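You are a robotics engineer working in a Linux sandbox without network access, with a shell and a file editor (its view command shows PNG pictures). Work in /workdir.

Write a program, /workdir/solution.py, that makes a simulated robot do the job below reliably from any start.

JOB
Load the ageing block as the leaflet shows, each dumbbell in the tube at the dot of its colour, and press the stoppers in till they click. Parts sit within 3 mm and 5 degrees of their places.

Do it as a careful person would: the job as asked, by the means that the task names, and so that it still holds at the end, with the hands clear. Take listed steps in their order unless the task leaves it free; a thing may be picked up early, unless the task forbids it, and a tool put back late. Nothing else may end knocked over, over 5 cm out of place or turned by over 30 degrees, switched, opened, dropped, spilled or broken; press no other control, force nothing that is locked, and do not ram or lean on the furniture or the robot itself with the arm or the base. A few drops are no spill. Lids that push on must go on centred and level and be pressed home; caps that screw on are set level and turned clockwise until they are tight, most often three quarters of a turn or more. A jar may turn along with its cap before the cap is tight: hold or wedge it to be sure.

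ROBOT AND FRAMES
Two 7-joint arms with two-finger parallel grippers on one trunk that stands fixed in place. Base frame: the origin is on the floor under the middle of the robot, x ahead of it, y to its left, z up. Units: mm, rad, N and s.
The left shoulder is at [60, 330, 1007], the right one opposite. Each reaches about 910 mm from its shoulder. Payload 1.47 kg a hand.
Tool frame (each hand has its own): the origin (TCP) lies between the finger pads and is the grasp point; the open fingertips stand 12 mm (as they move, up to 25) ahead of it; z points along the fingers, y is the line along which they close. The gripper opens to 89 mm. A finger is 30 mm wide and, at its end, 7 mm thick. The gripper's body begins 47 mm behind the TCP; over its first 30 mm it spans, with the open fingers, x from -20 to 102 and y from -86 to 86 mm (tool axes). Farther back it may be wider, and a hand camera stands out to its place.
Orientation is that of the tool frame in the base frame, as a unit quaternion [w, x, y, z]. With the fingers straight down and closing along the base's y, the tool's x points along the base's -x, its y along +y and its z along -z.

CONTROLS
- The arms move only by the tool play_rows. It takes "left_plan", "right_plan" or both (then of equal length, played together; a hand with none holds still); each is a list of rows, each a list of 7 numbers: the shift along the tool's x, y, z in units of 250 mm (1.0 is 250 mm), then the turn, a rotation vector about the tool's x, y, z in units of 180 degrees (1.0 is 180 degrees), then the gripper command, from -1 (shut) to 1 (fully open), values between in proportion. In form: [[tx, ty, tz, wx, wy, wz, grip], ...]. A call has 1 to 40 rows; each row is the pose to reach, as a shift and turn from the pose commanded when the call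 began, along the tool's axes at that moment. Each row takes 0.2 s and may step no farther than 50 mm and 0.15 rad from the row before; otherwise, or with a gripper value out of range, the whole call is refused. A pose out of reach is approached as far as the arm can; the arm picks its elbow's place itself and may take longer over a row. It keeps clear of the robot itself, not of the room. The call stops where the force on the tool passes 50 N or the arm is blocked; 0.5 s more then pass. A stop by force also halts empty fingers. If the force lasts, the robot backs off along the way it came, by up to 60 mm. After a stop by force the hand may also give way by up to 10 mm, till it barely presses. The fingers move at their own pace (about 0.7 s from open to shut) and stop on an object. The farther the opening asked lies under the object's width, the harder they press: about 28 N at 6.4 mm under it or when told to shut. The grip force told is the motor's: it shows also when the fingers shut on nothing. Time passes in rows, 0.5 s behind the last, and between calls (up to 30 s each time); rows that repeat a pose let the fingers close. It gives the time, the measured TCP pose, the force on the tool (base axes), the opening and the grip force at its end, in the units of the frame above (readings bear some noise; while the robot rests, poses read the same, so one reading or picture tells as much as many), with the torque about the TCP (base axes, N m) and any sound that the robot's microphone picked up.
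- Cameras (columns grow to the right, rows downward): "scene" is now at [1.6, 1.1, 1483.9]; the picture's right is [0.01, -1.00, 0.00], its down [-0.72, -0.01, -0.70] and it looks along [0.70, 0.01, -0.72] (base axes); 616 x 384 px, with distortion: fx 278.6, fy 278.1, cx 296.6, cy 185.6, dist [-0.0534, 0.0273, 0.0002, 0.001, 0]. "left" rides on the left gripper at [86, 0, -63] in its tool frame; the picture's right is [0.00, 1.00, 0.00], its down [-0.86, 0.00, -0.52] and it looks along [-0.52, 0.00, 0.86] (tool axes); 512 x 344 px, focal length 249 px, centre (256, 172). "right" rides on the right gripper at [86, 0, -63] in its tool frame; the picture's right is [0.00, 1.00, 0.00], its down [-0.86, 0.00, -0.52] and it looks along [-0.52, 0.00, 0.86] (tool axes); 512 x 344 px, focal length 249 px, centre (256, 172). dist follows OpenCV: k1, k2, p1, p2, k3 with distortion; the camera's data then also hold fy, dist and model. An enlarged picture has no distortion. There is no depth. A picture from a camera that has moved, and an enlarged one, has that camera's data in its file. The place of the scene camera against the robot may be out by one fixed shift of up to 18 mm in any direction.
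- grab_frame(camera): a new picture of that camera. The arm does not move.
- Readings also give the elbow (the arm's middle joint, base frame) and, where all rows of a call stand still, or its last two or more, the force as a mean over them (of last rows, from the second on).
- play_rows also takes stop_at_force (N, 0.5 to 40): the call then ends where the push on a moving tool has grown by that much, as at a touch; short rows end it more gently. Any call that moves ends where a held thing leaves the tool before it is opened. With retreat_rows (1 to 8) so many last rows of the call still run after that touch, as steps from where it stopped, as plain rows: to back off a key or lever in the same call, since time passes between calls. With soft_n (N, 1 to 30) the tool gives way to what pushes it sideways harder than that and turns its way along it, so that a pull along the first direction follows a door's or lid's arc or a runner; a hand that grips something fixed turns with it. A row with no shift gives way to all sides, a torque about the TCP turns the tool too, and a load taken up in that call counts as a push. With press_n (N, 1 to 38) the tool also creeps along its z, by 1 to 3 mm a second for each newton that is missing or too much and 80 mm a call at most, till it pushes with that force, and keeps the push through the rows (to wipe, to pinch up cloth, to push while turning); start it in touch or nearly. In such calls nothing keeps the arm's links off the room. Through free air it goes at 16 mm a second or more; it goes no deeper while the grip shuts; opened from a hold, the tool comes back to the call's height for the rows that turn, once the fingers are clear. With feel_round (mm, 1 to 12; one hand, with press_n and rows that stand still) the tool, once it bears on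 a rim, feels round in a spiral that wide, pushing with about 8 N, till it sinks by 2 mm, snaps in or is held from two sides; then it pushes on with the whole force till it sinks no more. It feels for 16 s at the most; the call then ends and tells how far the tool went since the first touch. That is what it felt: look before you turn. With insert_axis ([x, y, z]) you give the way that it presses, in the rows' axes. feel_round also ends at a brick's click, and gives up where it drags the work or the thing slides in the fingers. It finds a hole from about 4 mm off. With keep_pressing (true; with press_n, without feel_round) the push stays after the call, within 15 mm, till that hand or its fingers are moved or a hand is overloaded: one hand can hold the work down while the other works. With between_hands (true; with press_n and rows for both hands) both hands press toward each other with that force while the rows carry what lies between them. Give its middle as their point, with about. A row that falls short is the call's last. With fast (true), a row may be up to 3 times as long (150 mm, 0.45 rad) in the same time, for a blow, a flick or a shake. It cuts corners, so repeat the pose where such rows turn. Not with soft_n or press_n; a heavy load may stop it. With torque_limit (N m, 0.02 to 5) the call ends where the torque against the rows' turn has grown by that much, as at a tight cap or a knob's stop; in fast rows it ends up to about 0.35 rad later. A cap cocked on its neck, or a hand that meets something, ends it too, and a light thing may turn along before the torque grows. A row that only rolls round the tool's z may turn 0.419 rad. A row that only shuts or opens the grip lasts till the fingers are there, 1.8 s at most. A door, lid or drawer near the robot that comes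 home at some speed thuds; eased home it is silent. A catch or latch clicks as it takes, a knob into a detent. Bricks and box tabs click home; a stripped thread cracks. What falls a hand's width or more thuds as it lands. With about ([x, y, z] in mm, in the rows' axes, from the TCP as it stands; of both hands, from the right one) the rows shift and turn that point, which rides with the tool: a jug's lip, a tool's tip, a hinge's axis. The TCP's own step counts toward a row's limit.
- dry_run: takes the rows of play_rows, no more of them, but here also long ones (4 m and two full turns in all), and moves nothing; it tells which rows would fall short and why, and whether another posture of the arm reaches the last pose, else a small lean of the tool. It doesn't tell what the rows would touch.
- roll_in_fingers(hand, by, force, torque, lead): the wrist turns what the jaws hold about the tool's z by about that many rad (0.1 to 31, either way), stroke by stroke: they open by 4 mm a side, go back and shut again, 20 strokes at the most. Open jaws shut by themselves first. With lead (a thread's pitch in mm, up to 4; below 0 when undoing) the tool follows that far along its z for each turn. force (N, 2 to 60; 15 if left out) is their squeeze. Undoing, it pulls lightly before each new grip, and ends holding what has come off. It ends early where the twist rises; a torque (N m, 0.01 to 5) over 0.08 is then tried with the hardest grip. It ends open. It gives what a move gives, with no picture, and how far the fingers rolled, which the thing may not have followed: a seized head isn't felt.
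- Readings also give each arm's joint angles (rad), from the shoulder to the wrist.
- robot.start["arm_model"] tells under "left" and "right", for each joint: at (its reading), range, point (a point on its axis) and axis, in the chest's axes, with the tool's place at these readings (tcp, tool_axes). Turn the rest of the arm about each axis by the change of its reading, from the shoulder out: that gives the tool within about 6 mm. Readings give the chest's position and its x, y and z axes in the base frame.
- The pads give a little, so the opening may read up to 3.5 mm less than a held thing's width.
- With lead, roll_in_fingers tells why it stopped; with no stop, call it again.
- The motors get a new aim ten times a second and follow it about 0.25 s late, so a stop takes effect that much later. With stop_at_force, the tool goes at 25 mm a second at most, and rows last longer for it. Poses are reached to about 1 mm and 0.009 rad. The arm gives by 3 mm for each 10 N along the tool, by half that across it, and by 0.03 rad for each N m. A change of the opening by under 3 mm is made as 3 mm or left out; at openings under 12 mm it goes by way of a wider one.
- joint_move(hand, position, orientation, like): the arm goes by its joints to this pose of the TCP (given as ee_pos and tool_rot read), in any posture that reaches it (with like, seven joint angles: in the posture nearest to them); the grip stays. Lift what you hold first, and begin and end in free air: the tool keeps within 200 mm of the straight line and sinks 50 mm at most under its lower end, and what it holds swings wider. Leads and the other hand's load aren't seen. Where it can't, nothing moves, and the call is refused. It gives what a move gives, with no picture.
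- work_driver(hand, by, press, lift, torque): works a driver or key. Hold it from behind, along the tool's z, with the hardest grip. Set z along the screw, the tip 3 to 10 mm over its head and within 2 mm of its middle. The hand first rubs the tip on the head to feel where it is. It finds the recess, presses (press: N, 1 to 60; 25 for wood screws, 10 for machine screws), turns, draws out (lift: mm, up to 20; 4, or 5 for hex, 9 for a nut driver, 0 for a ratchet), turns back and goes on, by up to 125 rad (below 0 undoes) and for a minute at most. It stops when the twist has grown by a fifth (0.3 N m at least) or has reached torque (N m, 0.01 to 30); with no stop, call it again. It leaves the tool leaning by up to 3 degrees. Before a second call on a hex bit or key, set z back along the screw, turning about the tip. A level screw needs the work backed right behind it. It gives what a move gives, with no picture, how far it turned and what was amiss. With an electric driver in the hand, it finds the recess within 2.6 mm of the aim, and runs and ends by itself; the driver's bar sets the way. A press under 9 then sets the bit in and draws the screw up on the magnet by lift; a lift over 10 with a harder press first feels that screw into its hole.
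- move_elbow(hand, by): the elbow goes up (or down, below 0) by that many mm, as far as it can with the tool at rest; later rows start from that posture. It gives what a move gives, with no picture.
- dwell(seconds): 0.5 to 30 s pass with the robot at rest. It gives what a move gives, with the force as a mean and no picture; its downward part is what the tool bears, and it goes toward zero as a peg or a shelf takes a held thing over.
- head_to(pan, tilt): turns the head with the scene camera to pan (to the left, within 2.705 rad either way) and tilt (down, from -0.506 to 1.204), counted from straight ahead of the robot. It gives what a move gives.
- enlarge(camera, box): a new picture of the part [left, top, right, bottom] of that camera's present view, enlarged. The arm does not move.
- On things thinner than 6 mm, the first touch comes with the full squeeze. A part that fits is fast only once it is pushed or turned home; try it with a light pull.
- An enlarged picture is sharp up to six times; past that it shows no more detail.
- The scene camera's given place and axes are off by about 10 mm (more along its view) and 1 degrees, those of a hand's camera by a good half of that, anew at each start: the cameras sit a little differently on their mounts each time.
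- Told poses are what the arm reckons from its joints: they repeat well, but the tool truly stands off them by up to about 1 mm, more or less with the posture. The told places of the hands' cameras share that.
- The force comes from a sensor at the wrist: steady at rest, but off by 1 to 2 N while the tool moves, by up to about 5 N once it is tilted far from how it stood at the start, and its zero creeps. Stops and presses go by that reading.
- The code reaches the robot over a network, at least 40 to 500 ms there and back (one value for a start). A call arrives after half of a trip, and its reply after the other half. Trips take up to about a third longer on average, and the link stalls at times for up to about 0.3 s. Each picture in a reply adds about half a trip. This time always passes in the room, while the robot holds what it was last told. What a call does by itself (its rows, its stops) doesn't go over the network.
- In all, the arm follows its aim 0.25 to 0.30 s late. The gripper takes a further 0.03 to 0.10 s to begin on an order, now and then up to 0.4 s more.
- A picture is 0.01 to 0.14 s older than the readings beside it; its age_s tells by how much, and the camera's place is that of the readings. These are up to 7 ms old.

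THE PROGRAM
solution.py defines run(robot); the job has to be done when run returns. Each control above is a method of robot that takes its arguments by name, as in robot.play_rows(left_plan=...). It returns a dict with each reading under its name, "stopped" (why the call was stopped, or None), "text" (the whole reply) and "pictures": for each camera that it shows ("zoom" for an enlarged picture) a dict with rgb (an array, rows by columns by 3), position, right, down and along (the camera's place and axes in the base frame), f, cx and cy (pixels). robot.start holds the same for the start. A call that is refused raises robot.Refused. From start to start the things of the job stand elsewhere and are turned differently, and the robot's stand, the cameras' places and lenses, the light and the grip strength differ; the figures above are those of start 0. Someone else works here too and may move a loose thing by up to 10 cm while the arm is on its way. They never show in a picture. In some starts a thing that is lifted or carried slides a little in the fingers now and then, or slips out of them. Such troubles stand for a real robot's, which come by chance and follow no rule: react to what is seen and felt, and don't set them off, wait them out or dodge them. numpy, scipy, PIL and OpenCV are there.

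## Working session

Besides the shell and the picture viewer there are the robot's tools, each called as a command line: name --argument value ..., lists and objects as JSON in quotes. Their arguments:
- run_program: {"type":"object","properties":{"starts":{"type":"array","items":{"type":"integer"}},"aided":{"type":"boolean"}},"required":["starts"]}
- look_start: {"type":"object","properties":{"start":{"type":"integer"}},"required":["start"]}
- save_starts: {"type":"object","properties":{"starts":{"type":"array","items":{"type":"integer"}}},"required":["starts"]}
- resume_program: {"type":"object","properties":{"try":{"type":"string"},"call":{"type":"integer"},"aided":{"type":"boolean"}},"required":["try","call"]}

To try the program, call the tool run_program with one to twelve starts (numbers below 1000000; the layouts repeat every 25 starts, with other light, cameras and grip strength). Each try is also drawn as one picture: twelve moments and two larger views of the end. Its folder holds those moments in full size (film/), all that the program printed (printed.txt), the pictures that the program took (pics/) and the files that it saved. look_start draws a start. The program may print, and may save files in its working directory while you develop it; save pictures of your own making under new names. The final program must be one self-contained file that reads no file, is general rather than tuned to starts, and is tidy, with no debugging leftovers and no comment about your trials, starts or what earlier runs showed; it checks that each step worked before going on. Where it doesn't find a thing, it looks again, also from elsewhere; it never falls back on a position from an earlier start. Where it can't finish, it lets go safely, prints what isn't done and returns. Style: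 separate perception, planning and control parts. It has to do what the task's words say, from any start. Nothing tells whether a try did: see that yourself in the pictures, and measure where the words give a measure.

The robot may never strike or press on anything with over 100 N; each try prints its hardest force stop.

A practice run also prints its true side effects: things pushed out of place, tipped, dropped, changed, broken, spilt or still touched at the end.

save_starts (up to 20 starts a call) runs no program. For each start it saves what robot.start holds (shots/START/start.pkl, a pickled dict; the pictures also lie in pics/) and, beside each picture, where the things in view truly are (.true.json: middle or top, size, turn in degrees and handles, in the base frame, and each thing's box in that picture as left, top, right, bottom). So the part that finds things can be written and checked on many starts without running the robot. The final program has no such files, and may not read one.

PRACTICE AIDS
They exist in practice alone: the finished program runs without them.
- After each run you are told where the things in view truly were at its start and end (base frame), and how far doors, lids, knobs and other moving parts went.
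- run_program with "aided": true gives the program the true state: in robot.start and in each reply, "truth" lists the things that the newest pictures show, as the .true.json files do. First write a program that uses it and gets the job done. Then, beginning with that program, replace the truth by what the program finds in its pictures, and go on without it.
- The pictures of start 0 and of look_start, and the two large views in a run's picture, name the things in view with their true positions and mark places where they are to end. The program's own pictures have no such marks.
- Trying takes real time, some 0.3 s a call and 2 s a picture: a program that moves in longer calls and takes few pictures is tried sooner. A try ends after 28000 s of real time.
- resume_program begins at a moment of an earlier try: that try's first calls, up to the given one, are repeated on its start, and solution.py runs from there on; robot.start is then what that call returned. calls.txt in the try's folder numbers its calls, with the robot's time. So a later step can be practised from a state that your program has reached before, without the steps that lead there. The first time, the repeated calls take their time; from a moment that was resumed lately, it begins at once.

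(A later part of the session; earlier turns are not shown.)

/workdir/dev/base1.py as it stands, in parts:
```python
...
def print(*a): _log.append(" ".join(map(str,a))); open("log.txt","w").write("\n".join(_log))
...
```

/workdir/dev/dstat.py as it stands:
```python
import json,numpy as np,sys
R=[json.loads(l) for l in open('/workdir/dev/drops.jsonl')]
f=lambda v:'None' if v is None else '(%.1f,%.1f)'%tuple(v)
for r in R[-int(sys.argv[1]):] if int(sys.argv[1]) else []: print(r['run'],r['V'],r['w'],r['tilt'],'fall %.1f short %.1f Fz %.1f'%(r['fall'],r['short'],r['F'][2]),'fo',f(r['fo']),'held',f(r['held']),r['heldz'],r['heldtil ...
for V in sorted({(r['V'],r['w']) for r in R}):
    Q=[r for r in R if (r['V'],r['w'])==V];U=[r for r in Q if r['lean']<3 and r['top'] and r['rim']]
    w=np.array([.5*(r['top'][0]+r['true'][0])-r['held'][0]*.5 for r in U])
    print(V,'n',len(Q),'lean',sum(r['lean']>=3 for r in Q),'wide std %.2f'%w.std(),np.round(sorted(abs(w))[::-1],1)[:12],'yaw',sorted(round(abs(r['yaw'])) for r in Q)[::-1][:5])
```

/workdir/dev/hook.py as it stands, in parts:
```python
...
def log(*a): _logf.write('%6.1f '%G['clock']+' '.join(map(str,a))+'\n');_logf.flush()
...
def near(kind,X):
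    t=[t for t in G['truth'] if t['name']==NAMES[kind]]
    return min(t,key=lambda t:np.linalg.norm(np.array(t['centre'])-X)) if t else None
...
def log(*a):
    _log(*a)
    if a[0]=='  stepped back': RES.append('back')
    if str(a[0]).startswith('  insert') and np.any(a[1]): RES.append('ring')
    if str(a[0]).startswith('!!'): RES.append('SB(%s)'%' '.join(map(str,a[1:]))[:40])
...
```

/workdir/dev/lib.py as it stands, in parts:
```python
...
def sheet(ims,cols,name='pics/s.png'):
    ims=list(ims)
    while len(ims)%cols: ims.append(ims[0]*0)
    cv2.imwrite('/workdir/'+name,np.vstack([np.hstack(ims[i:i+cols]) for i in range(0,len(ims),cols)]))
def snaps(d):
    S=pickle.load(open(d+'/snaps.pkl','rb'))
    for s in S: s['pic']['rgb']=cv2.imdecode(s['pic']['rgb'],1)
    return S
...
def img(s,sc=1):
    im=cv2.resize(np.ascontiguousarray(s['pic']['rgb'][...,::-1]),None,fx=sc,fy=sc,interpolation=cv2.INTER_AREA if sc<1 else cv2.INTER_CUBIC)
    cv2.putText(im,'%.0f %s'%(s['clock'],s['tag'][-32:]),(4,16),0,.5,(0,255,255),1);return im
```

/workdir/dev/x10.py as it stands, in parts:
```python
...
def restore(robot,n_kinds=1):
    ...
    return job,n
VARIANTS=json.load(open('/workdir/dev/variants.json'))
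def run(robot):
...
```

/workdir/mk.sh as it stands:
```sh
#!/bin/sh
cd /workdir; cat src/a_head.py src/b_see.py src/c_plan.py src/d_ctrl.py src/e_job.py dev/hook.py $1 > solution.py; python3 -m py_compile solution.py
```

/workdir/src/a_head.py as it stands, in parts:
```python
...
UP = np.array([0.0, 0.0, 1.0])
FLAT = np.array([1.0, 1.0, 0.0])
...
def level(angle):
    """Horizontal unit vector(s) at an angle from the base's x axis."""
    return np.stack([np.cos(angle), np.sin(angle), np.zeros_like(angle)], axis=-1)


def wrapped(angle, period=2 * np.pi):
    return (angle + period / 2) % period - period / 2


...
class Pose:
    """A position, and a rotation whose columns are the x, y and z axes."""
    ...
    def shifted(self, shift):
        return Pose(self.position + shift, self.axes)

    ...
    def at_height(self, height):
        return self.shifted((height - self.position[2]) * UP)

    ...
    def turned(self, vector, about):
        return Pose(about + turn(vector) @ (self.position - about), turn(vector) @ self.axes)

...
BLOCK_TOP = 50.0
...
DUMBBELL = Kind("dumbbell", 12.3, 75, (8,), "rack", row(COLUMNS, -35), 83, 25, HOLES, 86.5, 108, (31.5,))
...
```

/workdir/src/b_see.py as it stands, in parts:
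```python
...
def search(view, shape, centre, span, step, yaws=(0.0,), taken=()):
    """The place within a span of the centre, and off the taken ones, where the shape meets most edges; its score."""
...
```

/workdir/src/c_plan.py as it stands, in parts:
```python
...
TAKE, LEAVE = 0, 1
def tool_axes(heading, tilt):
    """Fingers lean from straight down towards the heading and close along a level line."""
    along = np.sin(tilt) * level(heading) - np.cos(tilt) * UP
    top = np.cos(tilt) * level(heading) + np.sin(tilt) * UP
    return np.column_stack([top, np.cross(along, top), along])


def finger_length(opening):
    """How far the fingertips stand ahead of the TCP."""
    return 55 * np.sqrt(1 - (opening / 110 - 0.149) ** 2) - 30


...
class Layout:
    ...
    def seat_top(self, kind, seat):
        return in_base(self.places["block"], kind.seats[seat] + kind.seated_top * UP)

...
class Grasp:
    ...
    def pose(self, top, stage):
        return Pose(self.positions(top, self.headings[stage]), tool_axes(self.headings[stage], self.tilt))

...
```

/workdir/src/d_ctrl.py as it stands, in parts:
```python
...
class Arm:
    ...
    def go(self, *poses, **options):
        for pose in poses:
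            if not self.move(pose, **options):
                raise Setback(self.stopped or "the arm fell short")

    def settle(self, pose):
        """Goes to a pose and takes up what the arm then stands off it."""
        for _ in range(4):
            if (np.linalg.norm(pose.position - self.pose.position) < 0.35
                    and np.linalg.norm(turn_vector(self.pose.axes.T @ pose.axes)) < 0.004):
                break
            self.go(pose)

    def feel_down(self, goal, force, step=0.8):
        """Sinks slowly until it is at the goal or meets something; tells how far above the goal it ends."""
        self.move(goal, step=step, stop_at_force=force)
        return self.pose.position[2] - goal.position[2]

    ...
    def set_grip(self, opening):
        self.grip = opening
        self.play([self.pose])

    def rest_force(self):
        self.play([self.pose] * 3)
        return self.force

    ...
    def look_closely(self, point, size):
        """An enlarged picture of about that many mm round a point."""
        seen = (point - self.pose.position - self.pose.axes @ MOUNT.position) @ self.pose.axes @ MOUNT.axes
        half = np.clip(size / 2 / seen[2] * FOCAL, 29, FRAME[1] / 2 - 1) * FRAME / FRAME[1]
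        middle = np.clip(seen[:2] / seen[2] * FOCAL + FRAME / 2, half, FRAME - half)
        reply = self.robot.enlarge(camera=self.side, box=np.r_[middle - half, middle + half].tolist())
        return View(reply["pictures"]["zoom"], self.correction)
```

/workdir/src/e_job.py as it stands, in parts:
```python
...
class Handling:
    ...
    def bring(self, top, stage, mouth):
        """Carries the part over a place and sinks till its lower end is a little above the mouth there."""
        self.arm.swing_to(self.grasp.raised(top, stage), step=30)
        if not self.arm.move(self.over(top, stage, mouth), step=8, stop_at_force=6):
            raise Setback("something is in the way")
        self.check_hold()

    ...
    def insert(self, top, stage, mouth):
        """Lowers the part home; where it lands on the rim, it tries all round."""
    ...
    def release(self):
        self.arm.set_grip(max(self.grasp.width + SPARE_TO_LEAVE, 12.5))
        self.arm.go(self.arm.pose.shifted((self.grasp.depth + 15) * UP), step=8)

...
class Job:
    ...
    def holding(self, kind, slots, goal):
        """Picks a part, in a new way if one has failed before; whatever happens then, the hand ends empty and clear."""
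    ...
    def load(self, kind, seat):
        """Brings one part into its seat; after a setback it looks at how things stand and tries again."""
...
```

resume_program --try "runs/034_start105" --call 220 --aided true

```text
start 105: the program ran to its end; ended at 564 s after 193 calls; force stops 0; side effects: none; picture: runs/047_start105/film.png
truly, at the start (base frame, mm): ageing block middle [677.0, 44.0, 855.0], turned -85.0 degrees; ageing tube middle [647.0, 435.0, 888.0], turned -85.0 degrees; small dumbbell middle [578.0, 321.0, 875.0], turned -85.0 degrees; ageing tube middle [651.0, 382.0, 888.0], turned -85.0 degrees; small dumbbell middle [568.0, 428.0, 875.0], turned -85.0 degrees; ageing tube middle [656.0, 328.0, 888.0], turned -85.0 degrees; small dumbbell middle [583.0, 267.0, 875.0], turned -85.0 degrees; ageing tube middle [661.0, 274.0, 888.0], turned -85.0 degrees; small dumbbell middle [573.0, 374.0, 875.0], turned -85.0 degrees; vent pipe middle [734.0, -266.0, 873.0], turned -65.0 degrees; dial thermometer middle [753.0, -307.0, 875.0], turned -65.0 degrees; stopper middle [613.0, -187.0, 851.0], turned -65.0 degrees; stopper middle [636.0, -236.0, 851.0], turned -65.0 degrees; stopper middle [659.0, -285.0, 851.0], turned -65.0 degrees; stopper middle [682.0, -334.0, 851.0], turned -65.0 degrees; guide bar middle [604.0, 735.0, 851.0], turned -90.0 degrees
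truly, at the end (base frame, mm): ageing block middle [677.0, 44.0, 855.0], turned -85.0 degrees; ageing tube middle [685.0, 43.0, 888.0], turned -135.0 degrees; small dumbbell middle [671.0, 143.0, 879.0], turned -85.0 degrees; vent pipe middle [679.0, -146.0, 873.0], turned -65.0 degrees; ageing tube middle [690.0, -8.0, 888.0], turned -110.0 degrees; small dumbbell middle [680.0, 92.0, 879.0], turned -87.0 degrees; vent pipe middle [697.0, -186.0, 873.0], turned -65.0 degrees; ageing tube middle [676.0, 142.0, 888.0], turned -126.0 degrees; small dumbbell middle [690.0, 44.0, 879.0], turned -83.0 degrees; vent pipe middle [716.0, -226.0, 873.0], turned -65.0 degrees; ageing tube middle [681.0, 93.0, 888.0], turned -94.0 degrees; small dumbbell middle [690.0, -9.0, 879.0], turned -84.0 degrees; vent pipe middle [734.0, -266.0, 873.0], turned -65.0 degrees; dial thermometer middle [753.0, -307.0, 875.0], turned -65.0 degrees; stopper middle [613.0, -187.0, 851.0], turned -65.0 degrees; stopper middle [636.0, -236.0, 851.0], turned -65.0 degrees
d3.5:1.4/0 d3.5:-1.6/6 d3.5:-0.1/0 d3.5:-1.7/6
```

resume_program --try "runs/034_start111" --call 235 --aided true

```text
start 111: the program ran to its end; ended at 572 s after 192 calls; force stops 0; side effects: none; picture: runs/048_start111/film.png
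truly, at the start (base frame, mm): ageing block middle [666.0, 151.0, 855.0], turned -161.0 degrees; ageing tube middle [739.0, 478.0, 888.0], turned -90.0 degrees; small dumbbell middle [661.0, 369.0, 875.0], turned -90.0 degrees; vent pipe middle [732.0, -134.0, 873.0], turned -97.0 degrees; ageing tube middle [739.0, 424.0, 888.0], turned -90.0 degrees; small dumbbell middle [660.0, 477.0, 875.0], turned -90.0 degrees; vent pipe middle [727.0, -178.0, 873.0], turned -97.0 degrees; ageing tube middle [740.0, 370.0, 888.0], turned -90.0 degrees; small dumbbell middle [661.0, 315.0, 875.0], turned -90.0 degrees; vent pipe middle [721.0, -222.0, 873.0], turned -97.0 degrees; ageing tube middle [740.0, 316.0, 888.0], turned -90.0 degrees; small dumbbell middle [660.0, 423.0, 875.0], turned -90.0 degrees; vent pipe middle [715.0, -265.0, 873.0], turned -97.0 degrees; dial thermometer middle [709.0, -310.0, 875.0], turned -97.0 degrees; stopper middle [656.0, -133.0, 851.0], turned -97.0 degrees; stopper middle [649.0, -187.0, 851.0], turned -97.0 degrees
truly, at the end (base frame, mm): ageing block middle [666.0, 151.0, 855.0], turned -161.0 degrees; ageing tube middle [619.0, 126.0, 888.0], turned -104.0 degrees; small dumbbell middle [761.0, 179.0, 879.0], turned -160.0 degrees; vent pipe middle [732.0, -134.0, 873.0], turned -97.0 degrees; ageing tube middle [667.0, 142.0, 888.0], turned -95.0 degrees; small dumbbell middle [719.0, 160.0, 879.0], turned -162.0 degrees; vent pipe middle [727.0, -178.0, 873.0], turned -97.0 degrees; ageing tube middle [714.0, 160.0, 888.0], turned -94.0 degrees; small dumbbell middle [668.0, 143.0, 879.0], turned -160.0 degrees; vent pipe middle [721.0, -222.0, 873.0], turned -97.0 degrees; ageing tube middle [761.0, 176.0, 888.0],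 turned -99.0 degrees; small dumbbell middle [618.0, 130.0, 879.0], turned -161.0 degrees; vent pipe middle [715.0, -265.0, 873.0], turned -97.0 degrees; dial thermometer middle [709.0, -310.0, 875.0], turned -97.0 degrees; stopper middle [656.0, -133.0, 851.0], turned -97.0 degrees; stopper middle [649.0, -187.0, 851.0], turned -97.0 degrees
d3.5:-1.0/9 d3.5:-5.2/0 d3.5:-1.6/0 d3.5:-0.4/8
```

resume_program --try "runs/034_start111" --call 235 --aided true

```text
start 111: the program ran to its end; ended at 568 s after 184 calls; force stops 0; side effects: none; picture: runs/049_start111/film.png
truly, at the start (base frame, mm): ageing block middle [666.0, 151.0, 855.0], turned -161.0 degrees; ageing tube middle [739.0, 478.0, 888.0], turned -90.0 degrees; small dumbbell middle [661.0, 369.0, 875.0], turned -90.0 degrees; vent pipe middle [732.0, -134.0, 873.0], turned -97.0 degrees; ageing tube middle [739.0, 424.0, 888.0], turned -90.0 degrees; small dumbbell middle [660.0, 477.0, 875.0], turned -90.0 degrees; vent pipe middle [727.0, -178.0, 873.0], turned -97.0 degrees; ageing tube middle [740.0, 370.0, 888.0], turned -90.0 degrees; small dumbbell middle [661.0, 315.0, 875.0], turned -90.0 degrees; vent pipe middle [721.0, -222.0, 873.0], turned -97.0 degrees; ageing tube middle [740.0, 316.0, 888.0], turned -90.0 degrees; small dumbbell middle [660.0, 423.0, 875.0], turned -90.0 degrees; vent pipe middle [715.0, -265.0, 873.0], turned -97.0 degrees; dial thermometer middle [709.0, -310.0, 875.0], turned -97.0 degrees; stopper middle [656.0, -133.0, 851.0], turned -97.0 degrees; stopper middle [649.0, -187.0, 851.0], turned -97.0 degrees
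truly, at the end (base frame, mm): ageing block middle [666.0, 151.0, 855.0], turned -161.0 degrees; ageing tube middle [619.0, 126.0, 888.0], turned -104.0 degrees; small dumbbell middle [764.0, 176.0, 879.0], turned -160.0 degrees; vent pipe middle [732.0, -134.0, 873.0], turned -97.0 degrees; ageing tube middle [667.0, 142.0, 888.0], turned -95.0 degrees; small dumbbell middle [717.0, 156.0, 879.0], turned -161.0 degrees; vent pipe middle [727.0, -178.0, 873.0], turned -97.0 degrees; ageing tube middle [714.0, 160.0, 888.0], turned -94.0 degrees; small dumbbell middle [668.0, 138.0, 879.0], turned -161.0 degrees; vent pipe middle [721.0, -222.0, 873.0], turned -97.0 degrees; ageing tube middle [761.0, 176.0, 888.0], turned -99.0 degrees; small dumbbell middle [613.0, 123.0, 879.0], turned -158.0 degrees; vent pipe middle [715.0, -265.0, 873.0], turned -97.0 degrees; dial thermometer middle [709.0, -310.0, 875.0], turned -97.0 degrees; stopper middle [656.0, -133.0, 851.0], turned -97.0 degrees; stopper middle [649.0, -187.0, 851.0], turned -97.0 degrees
d3.5:-2.8/0 d3.5:-2.1/6 d3.5:0.2/7 d3.5:6.6/0
```

resume_program --try "runs/034_start106" --call 226 --aided true

```text
start 106: the program ran to its end; ended at 611 s after 194 calls; force stops 0; side effects: none; picture: runs/050_start106/film.png
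truly, at the start (base frame, mm): ageing block middle [650.0, 25.0, 855.0], turned -160.0 degrees; ageing tube middle [679.0, 422.0, 888.0], turned -86.0 degrees; small dumbbell middle [607.0, 308.0, 875.0], turned -86.0 degrees; vent pipe middle [717.0, -154.0, 873.0], turned -110.0 degrees; ageing tube middle [682.0, 368.0, 888.0], turned -86.0 degrees; small dumbbell middle [600.0, 416.0, 875.0], turned -86.0 degrees; vent pipe middle [702.0, -195.0, 873.0], turned -110.0 degrees; ageing tube middle [686.0, 314.0, 888.0], turned -86.0 degrees; small dumbbell middle [611.0, 255.0, 875.0], turned -86.0 degrees; vent pipe middle [687.0, -237.0, 873.0], turned -110.0 degrees; ageing tube middle [690.0, 260.0, 888.0], turned -86.0 degrees; small dumbbell middle [604.0, 362.0, 875.0], turned -86.0 degrees; vent pipe middle [672.0, -278.0, 873.0], turned -110.0 degrees; dial thermometer middle [657.0, -320.0, 875.0], turned -110.0 degrees; stopper middle [643.0, -136.0, 851.0], turned -110.0 degrees; stopper middle [624.0, -187.0, 851.0], turned -110.0 degrees
truly, at the end (base frame, mm): ageing block middle [650.0, 25.0, 855.0], turned -160.0 degrees; ageing tube middle [697.0, 34.0, 888.0], turned -91.0 degrees; small dumbbell middle [746.0, 51.0, 879.0], turned -160.0 degrees; vent pipe middle [717.0, -154.0, 873.0], turned -110.0 degrees; ageing tube middle [744.0, 51.0, 888.0], turned -106.0 degrees; small dumbbell middle [699.0, 34.0, 879.0], turned -160.0 degrees; vent pipe middle [702.0, -195.0, 873.0], turned -110.0 degrees; ageing tube middle [651.0, 17.0, 888.0], turned -96.0 degrees; small dumbbell middle [652.0, 16.0, 879.0], turned -160.0 degrees; vent pipe middle [687.0, -237.0, 873.0], turned -110.0 degrees; ageing tube middle [604.0, -1.0, 888.0],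 turned -86.0 degrees; small dumbbell middle [607.0, -4.0, 879.0], turned -160.0 degrees; vent pipe middle [672.0, -278.0, 873.0], turned -110.0 degrees; dial thermometer middle [657.0, -320.0, 875.0], turned -110.0 degrees; stopper middle [643.0, -136.0, 851.0], turned -110.0 degrees; stopper middle [624.0, -187.0, 851.0], turned -110.0 degrees
d3.5:-0.3/0 d3.5:-0.5/0 d3.5:-0.1/0 d3.5:-0.6/8
```

resume_program --try "runs/034_start106" --call 226 --aided true

```text
start 106: the program ran to its end; ended at 603 s after 188 calls; force stops 0; side effects: none; picture: runs/051_start106/film.png
truly, at the start (base frame, mm): ageing block middle [650.0, 25.0, 855.0], turned -160.0 degrees; ageing tube middle [679.0, 422.0, 888.0], turned -86.0 degrees; small dumbbell middle [607.0, 308.0, 875.0], turned -86.0 degrees; vent pipe middle [717.0, -154.0, 873.0], turned -110.0 degrees; ageing tube middle [682.0, 368.0, 888.0], turned -86.0 degrees; small dumbbell middle [600.0, 416.0, 875.0], turned -86.0 degrees; vent pipe middle [702.0, -195.0, 873.0], turned -110.0 degrees; ageing tube middle [686.0, 314.0, 888.0], turned -86.0 degrees; small dumbbell middle [611.0, 255.0, 875.0], turned -86.0 degrees; vent pipe middle [687.0, -237.0, 873.0], turned -110.0 degrees; ageing tube middle [690.0, 260.0, 888.0], turned -86.0 degrees; small dumbbell middle [604.0, 362.0, 875.0], turned -86.0 degrees; vent pipe middle [672.0, -278.0, 873.0], turned -110.0 degrees; dial thermometer middle [657.0, -320.0, 875.0], turned -110.0 degrees; stopper middle [643.0, -136.0, 851.0], turned -110.0 degrees; stopper middle [624.0, -187.0, 851.0], turned -110.0 degrees
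truly, at the end (base frame, mm): ageing block middle [650.0, 25.0, 855.0], turned -160.0 degrees; ageing tube middle [697.0, 34.0, 888.0], turned -91.0 degrees; small dumbbell middle [746.0, 51.0, 879.0], turned -160.0 degrees; vent pipe middle [717.0, -154.0, 873.0], turned -110.0 degrees; ageing tube middle [744.0, 51.0, 888.0], turned -106.0 degrees; small dumbbell middle [699.0, 34.0, 879.0], turned -160.0 degrees; vent pipe middle [702.0, -195.0, 873.0], turned -110.0 degrees; ageing tube middle [651.0, 17.0, 888.0], turned -96.0 degrees; small dumbbell middle [652.0, 18.0, 879.0], turned -160.0 degrees; vent pipe middle [687.0, -237.0, 873.0], turned -110.0 degrees; ageing tube middle [604.0, -1.0, 888.0], turned -86.0 degrees; small dumbbell middle [605.0, 0.0, 879.0], turned -159.0 degrees; vent pipe middle [672.0, -278.0, 873.0], turned -110.0 degrees; dial thermometer middle [657.0, -320.0, 875.0], turned -110.0 degrees; stopper middle [643.0, -136.0, 851.0], turned -110.0 degrees; stopper middle [624.0, -187.0, 851.0], turned -110.0 degrees
d3.5:-0.6/0 d3.5:-0.2/0 d3.5:-0.7/0 d3.5:-0.1/0
```

```bash
cd /workdir; python dev/dstat.py 24 | cut -c14-
```

```text
d3.5 12.3 31 fall 25.9 short -0.7 Fz -0.1 fo (-0.0,0.2) held (1.5,-1.2) 904.0 0 true (0.6,-0.1) 0 yaw 1 top (1.0,1.0) rim (0.6,0.6)
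d3.5 12.3 31 fall 25.6 short -0.3 Fz 0.1 fo (0.0,0.7) held (0.4,-1.3) 903.0 0 true (1.5,-0.4) 0 yaw -1 top (1.9,0.7) rim (-0.3,-0.1)
d3.5 12.3 31 fall 25.3 short 0.2 Fz 0.1 fo (-0.0,0.1) held (-0.0,-0.9) 905.0 0 true (0.3,3.1) 7 yaw -3 top (1.0,9.1) rim (-0.1,0.2)
d3.5 12.3 31 fall 25.8 short 0.3 Fz 0.0 fo (0.0,-0.3) held (-0.2,-1.1) 905.0 1 true (-0.2,-1.1) 0 yaw -0 top (0.4,-0.1) rim (0.1,0.1)
d3.5 12.3 31 fall 25.2 short 0.6 Fz 0.1 fo (-0.0,0.2) held (0.4,-1.1) 905.0 0 true (1.4,-1.2) 0 yaw 1 top (1.6,0.1) rim (0.7,0.2)
d3.5 12.3 31 fall 25.7 short -0.1 Fz 0.1 fo (-0.0,0.2) held (-1.0,-0.3) 905.0 0 true (-1.6,3.8) 6 yaw 2 top (-1.7,8.5) rim (-0.4,-0.2)
d3.5 12.3 31 fall 25.3 short 0.5 Fz 0.1 fo (0.0,0.2) held (-0.1,-1.7) 904.0 1 true (-0.1,-1.7) 0 yaw -2 top (0.7,-0.5) rim (-0.1,0.4)
d3.5 12.3 31 fall 27.8 short 1.1 Fz 0.0 fo (0.0,-0.3) held (-1.3,-2.0) 907.0 0 true (-1.7,-6.0) 6 yaw -0 top (-0.6,-8.6) rim (0.1,0.1)
d3.5 12.3 40 fall 25.6 short 0.4 Fz 0.5 fo (0.0,0.0) held (-1.3,1.9) 905.0 1 true (-1.0,-3.4) 9 yaw 1 top (-0.9,-9.2) rim (-0.4,-0.2)
d3.5 12.3 31 fall 25.2 short 0.3 Fz 0.3 fo (-0.0,0.4) held (-1.1,-0.1) 904.0 0 true (-5.2,0.3) 0 yaw -1 top (-5.2,0.7) rim (-0.5,-0.6)
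d3.5 12.3 31 fall 25.6 short -0.0 Fz 0.5 fo (-0.0,0.2) held (-1.6,-0.3) 906.0 1 true (-1.6,-0.3) 0 yaw 1 top (-1.5,0.6) rim (-0.6,0.7)
d3.5 12.3 31 fall 25.4 short 0.2 Fz 0.2 fo (0.0,0.0) held (-1.5,1.0) 905.0 0 true (-0.4,-4.7) 8 yaw -0 top (-0.0,-9.2) rim (0.3,-0.0)
d3.5 12.3 40 fall 25.9 short 0.4 Fz 0.5 fo (0.0,0.0) held (-1.9,0.0) 906.0 1 true (-2.8,0.3) 0 yaw 1 top (-2.8,0.6) rim (-0.3,-0.2)
d3.5 12.3 31 fall 25.7 short -0.0 Fz 0.4 fo (-0.0,0.4) held (-1.5,-0.9) 905.0 0 true (-2.1,3.5) 6 yaw -0 top (-1.7,8.0) rim (-0.7,-0.6)
d3.5 12.3 31 fall 25.1 short 0.4 Fz 0.5 fo (-0.0,0.3) held (0.7,0.0) 904.0 0 true (0.2,4.5) 7 yaw -0 top (0.1,9.3) rim (-0.6,0.7)
d3.5 12.3 31 fall 25.5 short -0.0 Fz 0.4 fo (-0.0,-0.1) held (0.3,0.7) 905.0 1 true (6.6,0.6) 0 yaw 3 top (5.6,0.7) rim (0.2,-0.0)
d3.5 12.3 40 fall 25.5 short 0.0 Fz -0.2 fo (0.0,0.0) held (-0.3,-0.1) 904.0 0 true (-0.3,-0.1) 0 yaw -0 top (-0.8,-0.4) rim (0.4,-0.5)
d3.5 12.3 31 fall 25.1 short -0.0 Fz -0.3 fo (-0.0,0.4) held (-0.8,-1.5) 905.0 1 true (-0.5,-0.5) 0 yaw -0 top (-1.3,-0.2) rim (0.9,-0.2)
d3.5 12.3 31 fall 25.0 short 0.2 Fz -0.2 fo (0.0,-0.2) held (-0.1,0.5) 904.0 0 true (-0.1,0.5) 0 yaw -0 top (-0.5,0.9) rim (-0.2,-0.3)
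d3.5 12.3 31 fall 25.5 short 0.5 Fz -0.1 fo (0.0,0.3) held (-0.5,-0.8) 905.0 1 true (-0.6,4.6) 8 yaw 0 top (-1.5,8.9) rim (-0.2,0.4)
d3.5 12.3 40 fall 25.5 short 0.1 Fz -0.2 fo (0.0,0.0) held (-0.9,-1.3) 904.0 0 true (-0.6,-0.3) 0 yaw -0 top (-1.4,-0.2) rim (0.3,-0.5)
d3.5 12.3 31 fall 25.7 short -0.3 Fz -0.0 fo (0.0,0.2) held (-0.2,-0.2) 905.0 0 true (-0.2,-0.2) 0 yaw -0 top (-0.8,0.3) rim (0.8,-0.2)
d3.5 12.3 31 fall 25.3 short 0.6 Fz 0.0 fo (-0.0,0.3) held (-1.0,-2.2) 904.0 1 true (-0.7,-1.3) 0 yaw -0 top (-1.3,-0.8) rim (-0.4,-0.3)
d3.5 12.3 31 fall 25.9 short 0.5 Fz -0.3 fo (0.0,0.0) held (-0.1,-0.2) 905.0 1 true (-0.1,-0.2) 0 yaw 1 top (-1.4,0.6) rim (0.1,0.4)
) n 26 lean 8 wide std 1.93 [6.  4.6 1.9 1.5 1.3 0.8 0.7 0.5 0.5 0.5 0.4 0.4] yaw [3, 3, 2, 2, 2]
n 2 lean 1 wide std 0.00 [0.8] yaw [2, 0]
```

```bash
cd /workdir && for f in $(grep -l dyaw runs/*/log.txt); do echo $f; python - $f <<'E'
import re,sys,collections
D=collections.defaultdict(list)
for l in open(sys.argv[1]):
    m=re.search(r"(\(.*?\)) e.* d (\S+) (\S+) tilt (\d+) dyaw (\S+)",l)
    if m: D[m[1]].append('%.0f%s'%(abs(float(m[3])),'L' if int(m[4])>1 else ''))
for k,v in D.items(): print('  ',k,' '.join(v))
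E
done
```

```text
runs/015_start9/log.txt
   ('edge', 31, 8, 0, 0, -1.5) 1L
   ('edge', 31, 8, 0, 0, -1) 1 0
   ('edge', 31, 8, 0, 0, -0.5) 1 0L
   ('edge', 31, 8, 0, 0, 0) 0L 0L 0 1L
   ('edge', 31, 8, 0, 0, 0.5) 1 1L
   ('edge', 31, 8, 0, 0, 1) 2 0L
   ('edge', 31, 8, 0, 0, 1.5) 1
   ('edge', 0, 8, 0, 0, -1.5) 2
   ('edge', 0, 8, 0, 0, -1) 1L 1L
   ('edge', 0, 8, 0, 0, -0.5) 1 0
   ('edge', 0, 8, 0, 0, 0) 1 1 0L 0
   ('edge', 0, 8, 0, 0, 0.5) 0L 0L
   ('edge', 0, 8, 0, 0, 1) 0L 0L
   ('edge', 0, 8, 0, 0, 1.5) 0
   ('edge', 31, 8, 0, 1, -1.5) 1L
   ('edge', 31, 8, 0, 1, -1) 1 0
   ('edge', 31, 8, 0, 1, -0.5) 1L 0L
   ('edge', 31, 8, 0, 1, 0) 0 1 0 1
   ('edge', 31, 8, 0, 1, 0.5) 1 0L
   ('edge', 31, 8, 0, 1, 1) 1L 12L
runs/016_start9/log.txt
   ('edge', 31, 8, 0, 0, 0) 1L 1L 0L 1 0 0 1 0 0 0 0 0 1 0 0L 0L 0 2L 0 1 1 0L 0 0 0 1L 1 0 1 1L 0 0L 1 12L 11L 1L 0L 0 12L 0 1 1L 1 0 12L
```

```bash
cd /workdir && grep -h dyaw runs/016_start9/log.txt | sed -n 31,45p; tail -3 runs/015_start9/log.txt
```

```text
('edge', 31, 8, 0, 0, 0) e-0.1 t0 0 d 0.0 0.0 tilt 0 dyaw 1.0 .
('edge', 31, 8, 0, 0, 0) e0.0 t0 0 d -12.2 0.0 tilt 19 dyaw 0.0 -
('edge', 31, 8, 0, 0, 0) e0.0 t0 0 d 0.6 0.8 tilt 0 dyaw 0.0 .
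('edge', 31, 8, 0, 0, 0) e0.0 t0 0 d -0.0 -12.2 tilt 18 dyaw -1.0 -
('edge', 31, 8, 0, 0, 0) e-0.0 t0 1 d -0.2 -10.8 tilt 17 dyaw -1.0 -
('edge', 31, 8, 0, 0, 0) e-0.2 t0 0 d -13.0 0.6 tilt 19 dyaw 0.0 -
('edge', 31, 8, 0, 0, 0) e0.0 t0 20 d 0.0 0.0 tilt 20 dyaw 0.0 -
('edge', 31, 8, 0, 0, 0) e-0.2 t0 0 d 0.0 0.0 tilt 0 dyaw 0.0 .
('edge', 31, 8, 0, 0, 0) e0.0 t0 1 d -0.0 -12.2 tilt 18 dyaw 0.0 -
('edge', 31, 8, 0, 0, 0) e0.1 t0 0 d 0.0 0.0 tilt 0 dyaw -2.0 .
('edge', 31, 8, 0, 0, 0) e-0.1 t0 0 d 0.6 0.8 tilt 0 dyaw 1.0 .
('edge', 31, 8, 0, 0, 0) e0.0 t0 1 d -13.0 0.6 tilt 20 dyaw -2.0 -
('edge', 31, 8, 0, 0, 0) e-0.1 t0 0 d 0.6 0.8 tilt 0 dyaw -3.0 .
('edge', 31, 8, 0, 0, 0) e0.1 t0 0 d 0.0 0.0 tilt 0 dyaw 0.0 .
('edge', 31, 8, 0, 0, 0) e0.0 t0 0 d -0.0 -12.2 tilt 18 dyaw -1.0 -
('edge', 31, 8, 0, 1, 1) e0.2 t0 1 d 0.8 -0.6 tilt 2 dyaw 0.0 +
('edge', 31, 8, 0, 1, 1) e-0.0 t0 1 d -0.8 -11.6 tilt 18 dyaw -5.0 -
lost
```

```bash
cd /workdir && grep -n "tube [0-9]" runs/034_start111/log.txt | head -2; awk '$2<120.5' runs/034_start111/calls.txt | tail -2
cat > dev/x11.py <<'E'
# dev: many drops of one dumbbell into a bare hole of the block
import os,random,json
exec(open('/workdir/dev/x10.py').read().split('VARIANTS')[0])
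TRIALS=json.load(open('/workdir/dev/trials.json'))
def run(robot):
    job,n=restore(robot,0);L=job.layout;rnd=random.SystemRandom();kind=DUMBBELL
    C=L.seat_top(kind,2)-3.5*UP;res={}
    with job.holding(kind,[3],L.seat_top(kind,2)) as hand:
        hand.bring(C,LEAVE,BLOCK_TOP);hand.insert(C,LEAVE,BLOCK_TOP);hand.release()
        arm,g0=hand.arm,hand.grasp;h=g0.headings[1];fw,sw=level(h),level(h+np.pi/2)
        def look():
            arm.look_closely(C-20*UP,60);t=near(kind,C);return np.array(t['centre'])+37.5*UP-C,t
        def gp(top,depth,dh=0.): return replace(g0,depth=depth,headings=(h+dh,h+dh)).pose(top,1)
        def take(P):
            arm.grip=24;arm.go(arm.pose.at_height(max(arm.pose.position[2],P.position[2]+18)),P.shifted(18*UP));arm.go(P,step=8);arm.settle(P);arm.set_grip(5.3)
        try:
          for V in TRIALS:
            d,t=look()
            for _ in range(3):
                if t['tilt']<2: break
                if abs(d@sw)>abs(d@fw):
                    P=gp(C+d*FLAT,20);arm.grip=70;arm.go(P.shifted(40*UP),P);arm.go(gp(C,20));arm.set_grip(5.3);arm.go(gp(C+3*UP,20));arm.feel_down(gp(C-3*UP,20),2);arm.set_grip(20);arm.go(arm.pose.shifted(30*UP))
                else:
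                    mid=np.array(t['centre']);rot=np.radians(t['tilt'])*np.sign(d@fw)*sw
                    take(gp(mid+37.5*UP,12,wrapped(np.radians(t['yaw']+90)-h,np.pi)).turned(rot,mid))
                    arm.go(gp(C+4*UP,12),step=5);arm.feel_down(gp(C-3*UP,12),2);arm.set_grip(20);arm.go(arm.pose.shifted(25*UP))
                d,t=look()
            if t['tilt']>=2: res['lost']='';break
            take(gp(C+d*FLAT,V['depth'],wrapped(np.radians(t['yaw']+90)-h,np.pi)))
            Q=gp(C+(21.5+V['depth']+V['gap']+rnd.uniform(0,1))*UP,V['depth']);arm.go(Q,step=8);arm.settle(Q);arm.rest_force()
            d0,t0=look()
            for w in V['open']: arm.set_grip(w)
            arm.rest_force();d1,t1=look();e=d1-d0
            log(V,'held',d0,t0['tilt'],'thin %.1f wide %.1f'%(e@fw,e@sw),t1['tilt'],t1['yaw']-t0['yaw'])
            res[V['name']]=res.get(V['name'],'')+'%.0f%s '%(abs(e@sw),'L' if t1['tilt']>1 else '')
        except Exception as e: log(traceback.format_exc());print('EXC',repr(e)[:60])
        arm.set_grip(24)
    for k,v in res.items(): print(k,v)
E
python -c "
import json
json.dump([dict(name='d3.5',depth=3.5,gap=0,open=[16.3])]*50,open('dev/trials.json','w'))"; ./mk.sh dev/x11.py
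```

```text
13: 119.9 tube 3 left t31 h0>-10 c0 w30 z1080
22: 190.2   placed tube 0 (array([-0.49,  0.53,  0.02]), 0, 62)
88 119.9 s play_rows
89 120.0 s grab_frame
```

resume_program --try "runs/034_start111" --call 89 --aided true

```text
start 111: the program ran to its end; ended at 528 s after 430 calls; force stops 0; side effects: none; picture: runs/052_start111/film.png
truly, at the start (base frame, mm): ageing block middle [666.0, 151.0, 855.0], turned -161.0 degrees; ageing tube middle [739.0, 478.0, 888.0], turned -90.0 degrees; small dumbbell middle [661.0, 369.0, 875.0], turned -90.0 degrees; vent pipe middle [732.0, -134.0, 873.0], turned -97.0 degrees; ageing tube middle [739.0, 424.0, 888.0], turned -90.0 degrees; small dumbbell middle [660.0, 477.0, 875.0], turned -90.0 degrees; vent pipe middle [727.0, -178.0, 873.0], turned -97.0 degrees; ageing tube middle [740.0, 370.0, 888.0], turned -90.0 degrees; small dumbbell middle [661.0, 315.0, 875.0], turned -90.0 degrees; vent pipe middle [721.0, -222.0, 873.0], turned -97.0 degrees; ageing tube middle [740.0, 316.0, 888.0], turned -90.0 degrees; small dumbbell middle [660.0, 423.0, 875.0], turned -90.0 degrees; vent pipe middle [715.0, -265.0, 873.0], turned -97.0 degrees; dial thermometer middle [709.0, -310.0, 875.0], turned -97.0 degrees; stopper middle [656.0, -133.0, 851.0], turned -97.0 degrees; stopper middle [649.0, -187.0, 851.0], turned -97.0 degrees
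truly, at the end (base frame, mm): ageing block middle [666.0, 151.0, 855.0], turned -161.0 degrees; ageing tube middle [739.0, 478.0, 888.0], turned -90.0 degrees; small dumbbell middle [661.0, 369.0, 875.0], turned -90.0 degrees; vent pipe middle [732.0, -134.0, 873.0], turned -97.0 degrees; ageing tube middle [739.0, 424.0, 888.0], turned -90.0 degrees; small dumbbell middle [660.0, 477.0, 875.0], turned -90.0 degrees; vent pipe middle [727.0, -178.0, 873.0], turned -97.0 degrees; ageing tube middle [740.0, 370.0, 888.0], turned -90.0 degrees; small dumbbell middle [671.0, 131.0, 874.0], turned -159.0 degrees; vent pipe middle [721.0, -222.0, 873.0], turned -97.0 degrees; ageing tube middle [740.0, 316.0, 888.0], turned -90.0 degrees; small dumbbell middle [660.0, 423.0, 875.0], turned -90.0 degrees; vent pipe middle [715.0, -265.0, 873.0], turned -97.0 degrees; dial thermometer middle [709.0, -310.0, 875.0], turned -97.0 degrees; stopper middle [656.0, -133.0, 851.0], turned -97.0 degrees; stopper middle [649.0, -187.0, 851.0], turned -97.0 degrees
d3.5 0 0L 9L 9 0L 7L 5L 0 0 0L 4L 0 2 13L 12L 
lost
```

```bash
cd /workdir && grep held runs/052_start111/log.txt | cut -c1-8,65-; python - <<'E'
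exec(open('dev/lib.py').read())
S=snaps('runs/052_start111')
sheet([img(s,.5) for s in S[-36:]],6)
E
```

```text
 149.6  
 184.1 {held [-0.35 -1.   25.52] 1 thin -0.9 wide 0.3 0 0.0
 199.8 {held [ 0.65 -1.   25.52] 1 thin 10.8 wide 0.5 17 0.0
 225.9 {held [-0.35  1.   24.52] 1 thin -0.2 wide 8.5 2 1.0
 251.9 {held [-0.35 -0.   25.52] 0 thin 0.2 wide -8.5 0 -2.0
 267.8 {held [ 0.65  1.   25.52] 0 thin -12.6 wide 0.2 19 -1.0
 298.7 {held [-0.35 -1.   24.52] 1 thin -0.9 wide 6.7 2 2.0
 314.1 {held [ 0.65 -1.   25.52] 1 thin -0.2 wide 5.4 3 2.0
 350.3 {held [ 0.65 -0.   25.52] 0 thin -0.9 wide 0.3 0 1.0
 366.1 {held [ 0.65 -0.   25.52] 1 thin 0.0 wide 0.0 0 0.0
 381.4 {held [-0.35 -0.   26.52] 1 thin 11.7 wide 0.2 19 -2.0
 410.3 {held [ 0.65 -1.   25.52] 1 thin -1.3 wide -3.8 2 -2.0
 435.5 {held [ 0.65 -0.   24.52] 0 thin -0.9 wide 0.3 0 -1.0
 450.7 {held [-0.35 -0.   24.52] 1 thin -0.7 wide -1.9 0 0.0
 466.7 {held [ 0.65 -0.   25.52] 1 thin -0.2 wide -12.6 18 1.0
 491.7 {held [ 0.65 -0.   24.52] 0 thin -1.1 wide 12.0 17 0.0Traceback (most recent call last):
  File "<stdin>", line 2, in <module>
  File "<string>", line 16, in snaps
FileNotFoundError: [Errno 2] No such file or directory: 'runs/052_start111/snaps.pkl'
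```

View /workdir/pics/s.png

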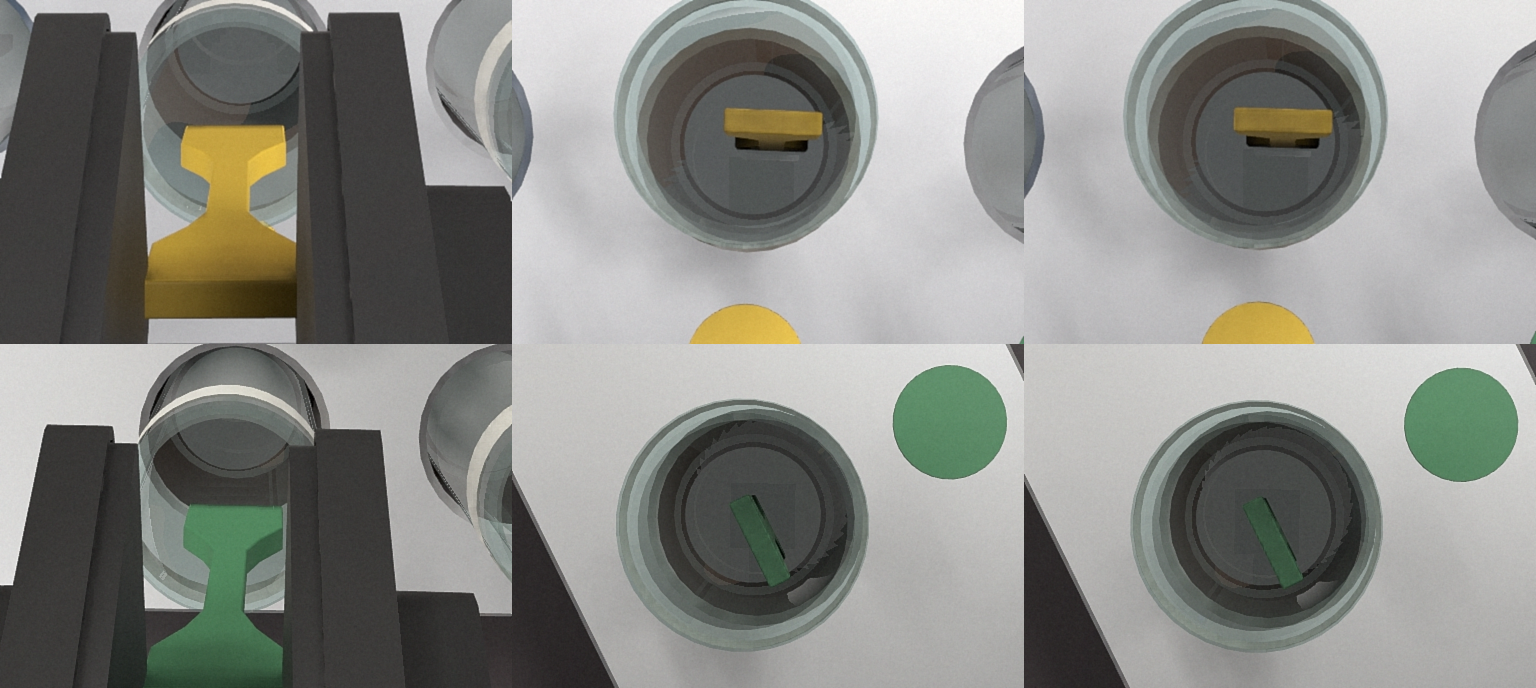

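```bash
cd /workdir && python - <<'E'
s=open('dev/x11.py').read()
s=s.replace("for _ in range(3):\n                if t['tilt']<2: break","for _ in range(7):\n                if t['tilt']<2: break\n                log('   erect',d,t['tilt'],t['yaw'])")
s=s.replace("arm.rest_force();d1,t1=look()","robot.dwell(seconds=3);d1,t1=look()")
s=s.replace("                d,t=look()\n            if","                robot.dwell(seconds=1.5);d,t=look()\n            if")
open('dev/x11.py','w').write(s)
import json
V=[dict(name='d8',depth=8,gap=1.5,open=[16.3]),dict(name='d13',depth=13,gap=1,open=[16.3]),dict(name='d8slow',depth=8,gap=1.5,open=[12.9]),dict(name='d8wide',depth=8,gap=1.5,open=[40])]
json.dump(V*20,open('dev/trials.json','w'))
E
./mk.sh dev/x11.py
```

```text
(no output)
```

resume_program --try "runs/034_start111" --call 89 --aided true

```text
start 111: the program ran to its end; ended at 2228 s after 2031 calls; force stops 0; side effects: none; picture: runs/053_start111/film.png
truly, at the start (base frame, mm): ageing block middle [666.0, 151.0, 855.0], turned -161.0 degrees; ageing tube middle [739.0, 478.0, 888.0], turned -90.0 degrees; small dumbbell middle [661.0, 369.0, 875.0], turned -90.0 degrees; vent pipe middle [732.0, -134.0, 873.0], turned -97.0 degrees; ageing tube middle [739.0, 424.0, 888.0], turned -90.0 degrees; small dumbbell middle [660.0, 477.0, 875.0], turned -90.0 degrees; vent pipe middle [727.0, -178.0, 873.0], turned -97.0 degrees; ageing tube middle [740.0, 370.0, 888.0], turned -90.0 degrees; small dumbbell middle [661.0, 315.0, 875.0], turned -90.0 degrees; vent pipe middle [721.0, -222.0, 873.0], turned -97.0 degrees; ageing tube middle [740.0, 316.0, 888.0], turned -90.0 degrees; small dumbbell middle [660.0, 423.0, 875.0],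 turned -90.0 degrees; vent pipe middle [715.0, -265.0, 873.0], turned -97.0 degrees; dial thermometer middle [709.0, -310.0, 875.0], turned -97.0 degrees; stopper middle [656.0, -133.0, 851.0], turned -97.0 degrees; stopper middle [649.0, -187.0, 851.0], turned -97.0 degrees
truly, at the end (base frame, mm): ageing block middle [666.0, 151.0, 855.0], turned -161.0 degrees; ageing tube middle [739.0, 478.0, 888.0], turned -90.0 degrees; small dumbbell middle [661.0, 369.0, 875.0], turned -90.0 degrees; vent pipe middle [732.0, -134.0, 873.0], turned -97.0 degrees; ageing tube middle [739.0, 424.0, 888.0], turned -90.0 degrees; small dumbbell middle [660.0, 477.0, 875.0], turned -90.0 degrees; vent pipe middle [727.0, -178.0, 873.0], turned -97.0 degrees; ageing tube middle [740.0, 370.0, 888.0], turned -90.0 degrees; small dumbbell middle [662.0, 140.0, 875.0], turned -163.0 degrees; vent pipe middle [721.0, -222.0, 873.0], turned -97.0 degrees; ageing tube middle [740.0, 316.0, 888.0], turned -90.0 degrees; small dumbbell middle [660.0, 423.0, 875.0], turned -90.0 degrees; vent pipe middle [715.0, -265.0, 873.0], turned -97.0 degrees; dial thermometer middle [709.0, -310.0, 875.0], turned -97.0 degrees; stopper middle [656.0, -133.0, 851.0], turned -97.0 degrees; stopper middle [649.0, -187.0, 851.0], turned -97.0 degrees
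d8 0 0 0 0 11L 3 1 1 1 1 0 1 0L 0 1 1L 0 3 0 0 
d13 0 1 1L 1 1 13L 1L 2L 0 0L 0 1L 0L 0L 0L 0 0L 0 0L 0 
d8slow 0 0L 12L 1 0 0 1L 0 0 0 1 12L 11L 0L 2L 0 12L 0 0 1 
d8wide 0 0 12L 0 0 1 0 0 0 0L 1 11L 1L 0 1 0 0 0 0 4
```

```bash
cd /workdir; python - <<'E'
s=open('dev/x11.py').read()
s=s.replace("rnd.uniform(0,1))","rnd.uniform(0,V.get('jit',1)))").replace("log(V,'held',d0,","log(V['name'],'z %.1f'%(arm.pose.position[2]-gp(C,V['depth']).position[2]),'held',d0,")
open('dev/x11.py','w').write(s)
import json
V=[dict(name='d3.5low',depth=3.5,gap=-19,open=[16.3],jit=2),dict(name='d8at25',depth=8,gap=-4.5,open=[16.3]),dict(name='d3.5high',depth=3.5,gap=3,open=[16.3],jit=5)]
json.dump(V*18,open('dev/trials.json','w'))
E
./mk.sh dev/x11.py
```

```text
(no output)
```

resume_program --try "runs/034_start111" --call 89 --aided true

```text
start 111: the program ran to its end; ended at 1334 s after 1203 calls; force stops 0; side effects: none; picture: runs/054_start111/film.png
truly, at the start (base frame, mm): ageing block middle [666.0, 151.0, 855.0], turned -161.0 degrees; ageing tube middle [739.0, 478.0, 888.0], turned -90.0 degrees; small dumbbell middle [661.0, 369.0, 875.0], turned -90.0 degrees; vent pipe middle [732.0, -134.0, 873.0], turned -97.0 degrees; ageing tube middle [739.0, 424.0, 888.0], turned -90.0 degrees; small dumbbell middle [660.0, 477.0, 875.0], turned -90.0 degrees; vent pipe middle [727.0, -178.0, 873.0], turned -97.0 degrees; ageing tube middle [740.0, 370.0, 888.0], turned -90.0 degrees; small dumbbell middle [661.0, 315.0, 875.0], turned -90.0 degrees; vent pipe middle [721.0, -222.0, 873.0], turned -97.0 degrees; ageing tube middle [740.0, 316.0, 888.0], turned -90.0 degrees; small dumbbell middle [660.0, 423.0, 875.0], turned -90.0 degrees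; vent pipe middle [715.0, -265.0, 873.0], turned -97.0 degrees; dial thermometer middle [709.0, -310.0, 875.0], turned -97.0 degrees; stopper middle [656.0, -133.0, 851.0], turned -97.0 degrees; stopper middle [649.0, -187.0, 851.0], turned -97.0 degrees
truly, at the end (base frame, mm): ageing block middle [666.0, 151.0, 855.0], turned -161.0 degrees; ageing tube middle [739.0, 478.0, 888.0], turned -90.0 degrees; small dumbbell middle [661.0, 369.0, 875.0], turned -90.0 degrees; vent pipe middle [732.0, -134.0, 873.0], turned -97.0 degrees; ageing tube middle [739.0, 424.0, 888.0], turned -90.0 degrees; small dumbbell middle [660.0, 477.0, 875.0], turned -90.0 degrees; vent pipe middle [727.0, -178.0, 873.0], turned -97.0 degrees; ageing tube middle [740.0, 370.0, 888.0], turned -90.0 degrees; small dumbbell middle [666.0, 142.0, 875.0], turned -160.0 degrees; vent pipe middle [721.0, -222.0, 873.0], turned -97.0 degrees; ageing tube middle [740.0, 316.0, 888.0], turned -90.0 degrees; small dumbbell middle [660.0, 423.0, 875.0], turned -90.0 degrees; vent pipe middle [715.0, -265.0, 873.0], turned -97.0 degrees; dial thermometer middle [709.0, -310.0, 875.0], turned -97.0 degrees; stopper middle [656.0, -133.0, 851.0], turned -97.0 degrees; stopper middle [649.0, -187.0, 851.0], turned -97.0 degrees
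d3.5low 0 0 0 0 0 1 1 0 0 0L 0 3 3 4 1 0 1 5 
d8at25 0L 0 0 1 0 0 0 0L 1L 1L 10L 0 1L 0 0 1 0 0 
d3.5high 0 11L 0 0 0 0 0 0 1 1 0 0 0 0 1 0 3 0
```

```bash
cd /workdir; python - <<'E'
s=open('dev/x11.py').read()
s=s.replace("        def take(P):","""        def vp(top,V,dh=0.):
            t=np.radians(V.get('tilt',31));u=V.get('u',0);A=tool_axes(h+dh,t);rise=u*np.tan(t) if u>0 else -u/np.tan(t)
            return Pose(top-(V['depth']+rise)*UP-u*level(h+dh)-A@[-15,0,finger_length(12.3)],A)
        def take(P):""")
s=s.replace("take(gp(C+d*FLAT,V['depth'],wrapped","take(vp(C+d*FLAT,V,wrapped").replace("Q=gp(C+(21.5+V['depth']+V['gap']+rnd.uniform(0,V.get('jit',1)))*UP,V['depth'])","Q=vp(C+(V['fall']+rnd.uniform(0,2))*UP,V)").replace("gp(C,V['depth']).position","vp(C,V).position")
s=s.replace("arm.grip=24;arm.go(arm.pose.at","arm.grip=24;arm.go(arm.pose.at").replace("arm.set_grip(5.3)\n        try","arm.set_grip(G.get('shut',5.3))\n        try").replace("            take(vp(","            G['shut']=V.get('shut',5.3);take(vp(")
s=s.replace("for w in V['open']","w0=arm.opening\n            for w in V.get('open',[16.3])").replace("t1['yaw']-t0['yaw'])","t1['yaw']-t0['yaw'],'w',w0,'yaw %.1f'%np.degrees(wrapped(np.radians(t0['yaw']+90)-h,np.pi)))").replace("seconds=3","seconds=2")
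open('dev/x11.py','w').write(s)
import json
V=[dict(name='base',depth=3.5,fall=12),dict(name='u+4',depth=3.5,fall=12,u=4),dict(name='u-3',depth=3.5,fall=12,u=-3),dict(name='t3',depth=3.5,fall=12,tilt=3,u=10)]
json.dump(V*25,open('dev/trials.json','w'))
E
./mk.sh dev/x11.py
```

```text
(no output)
```

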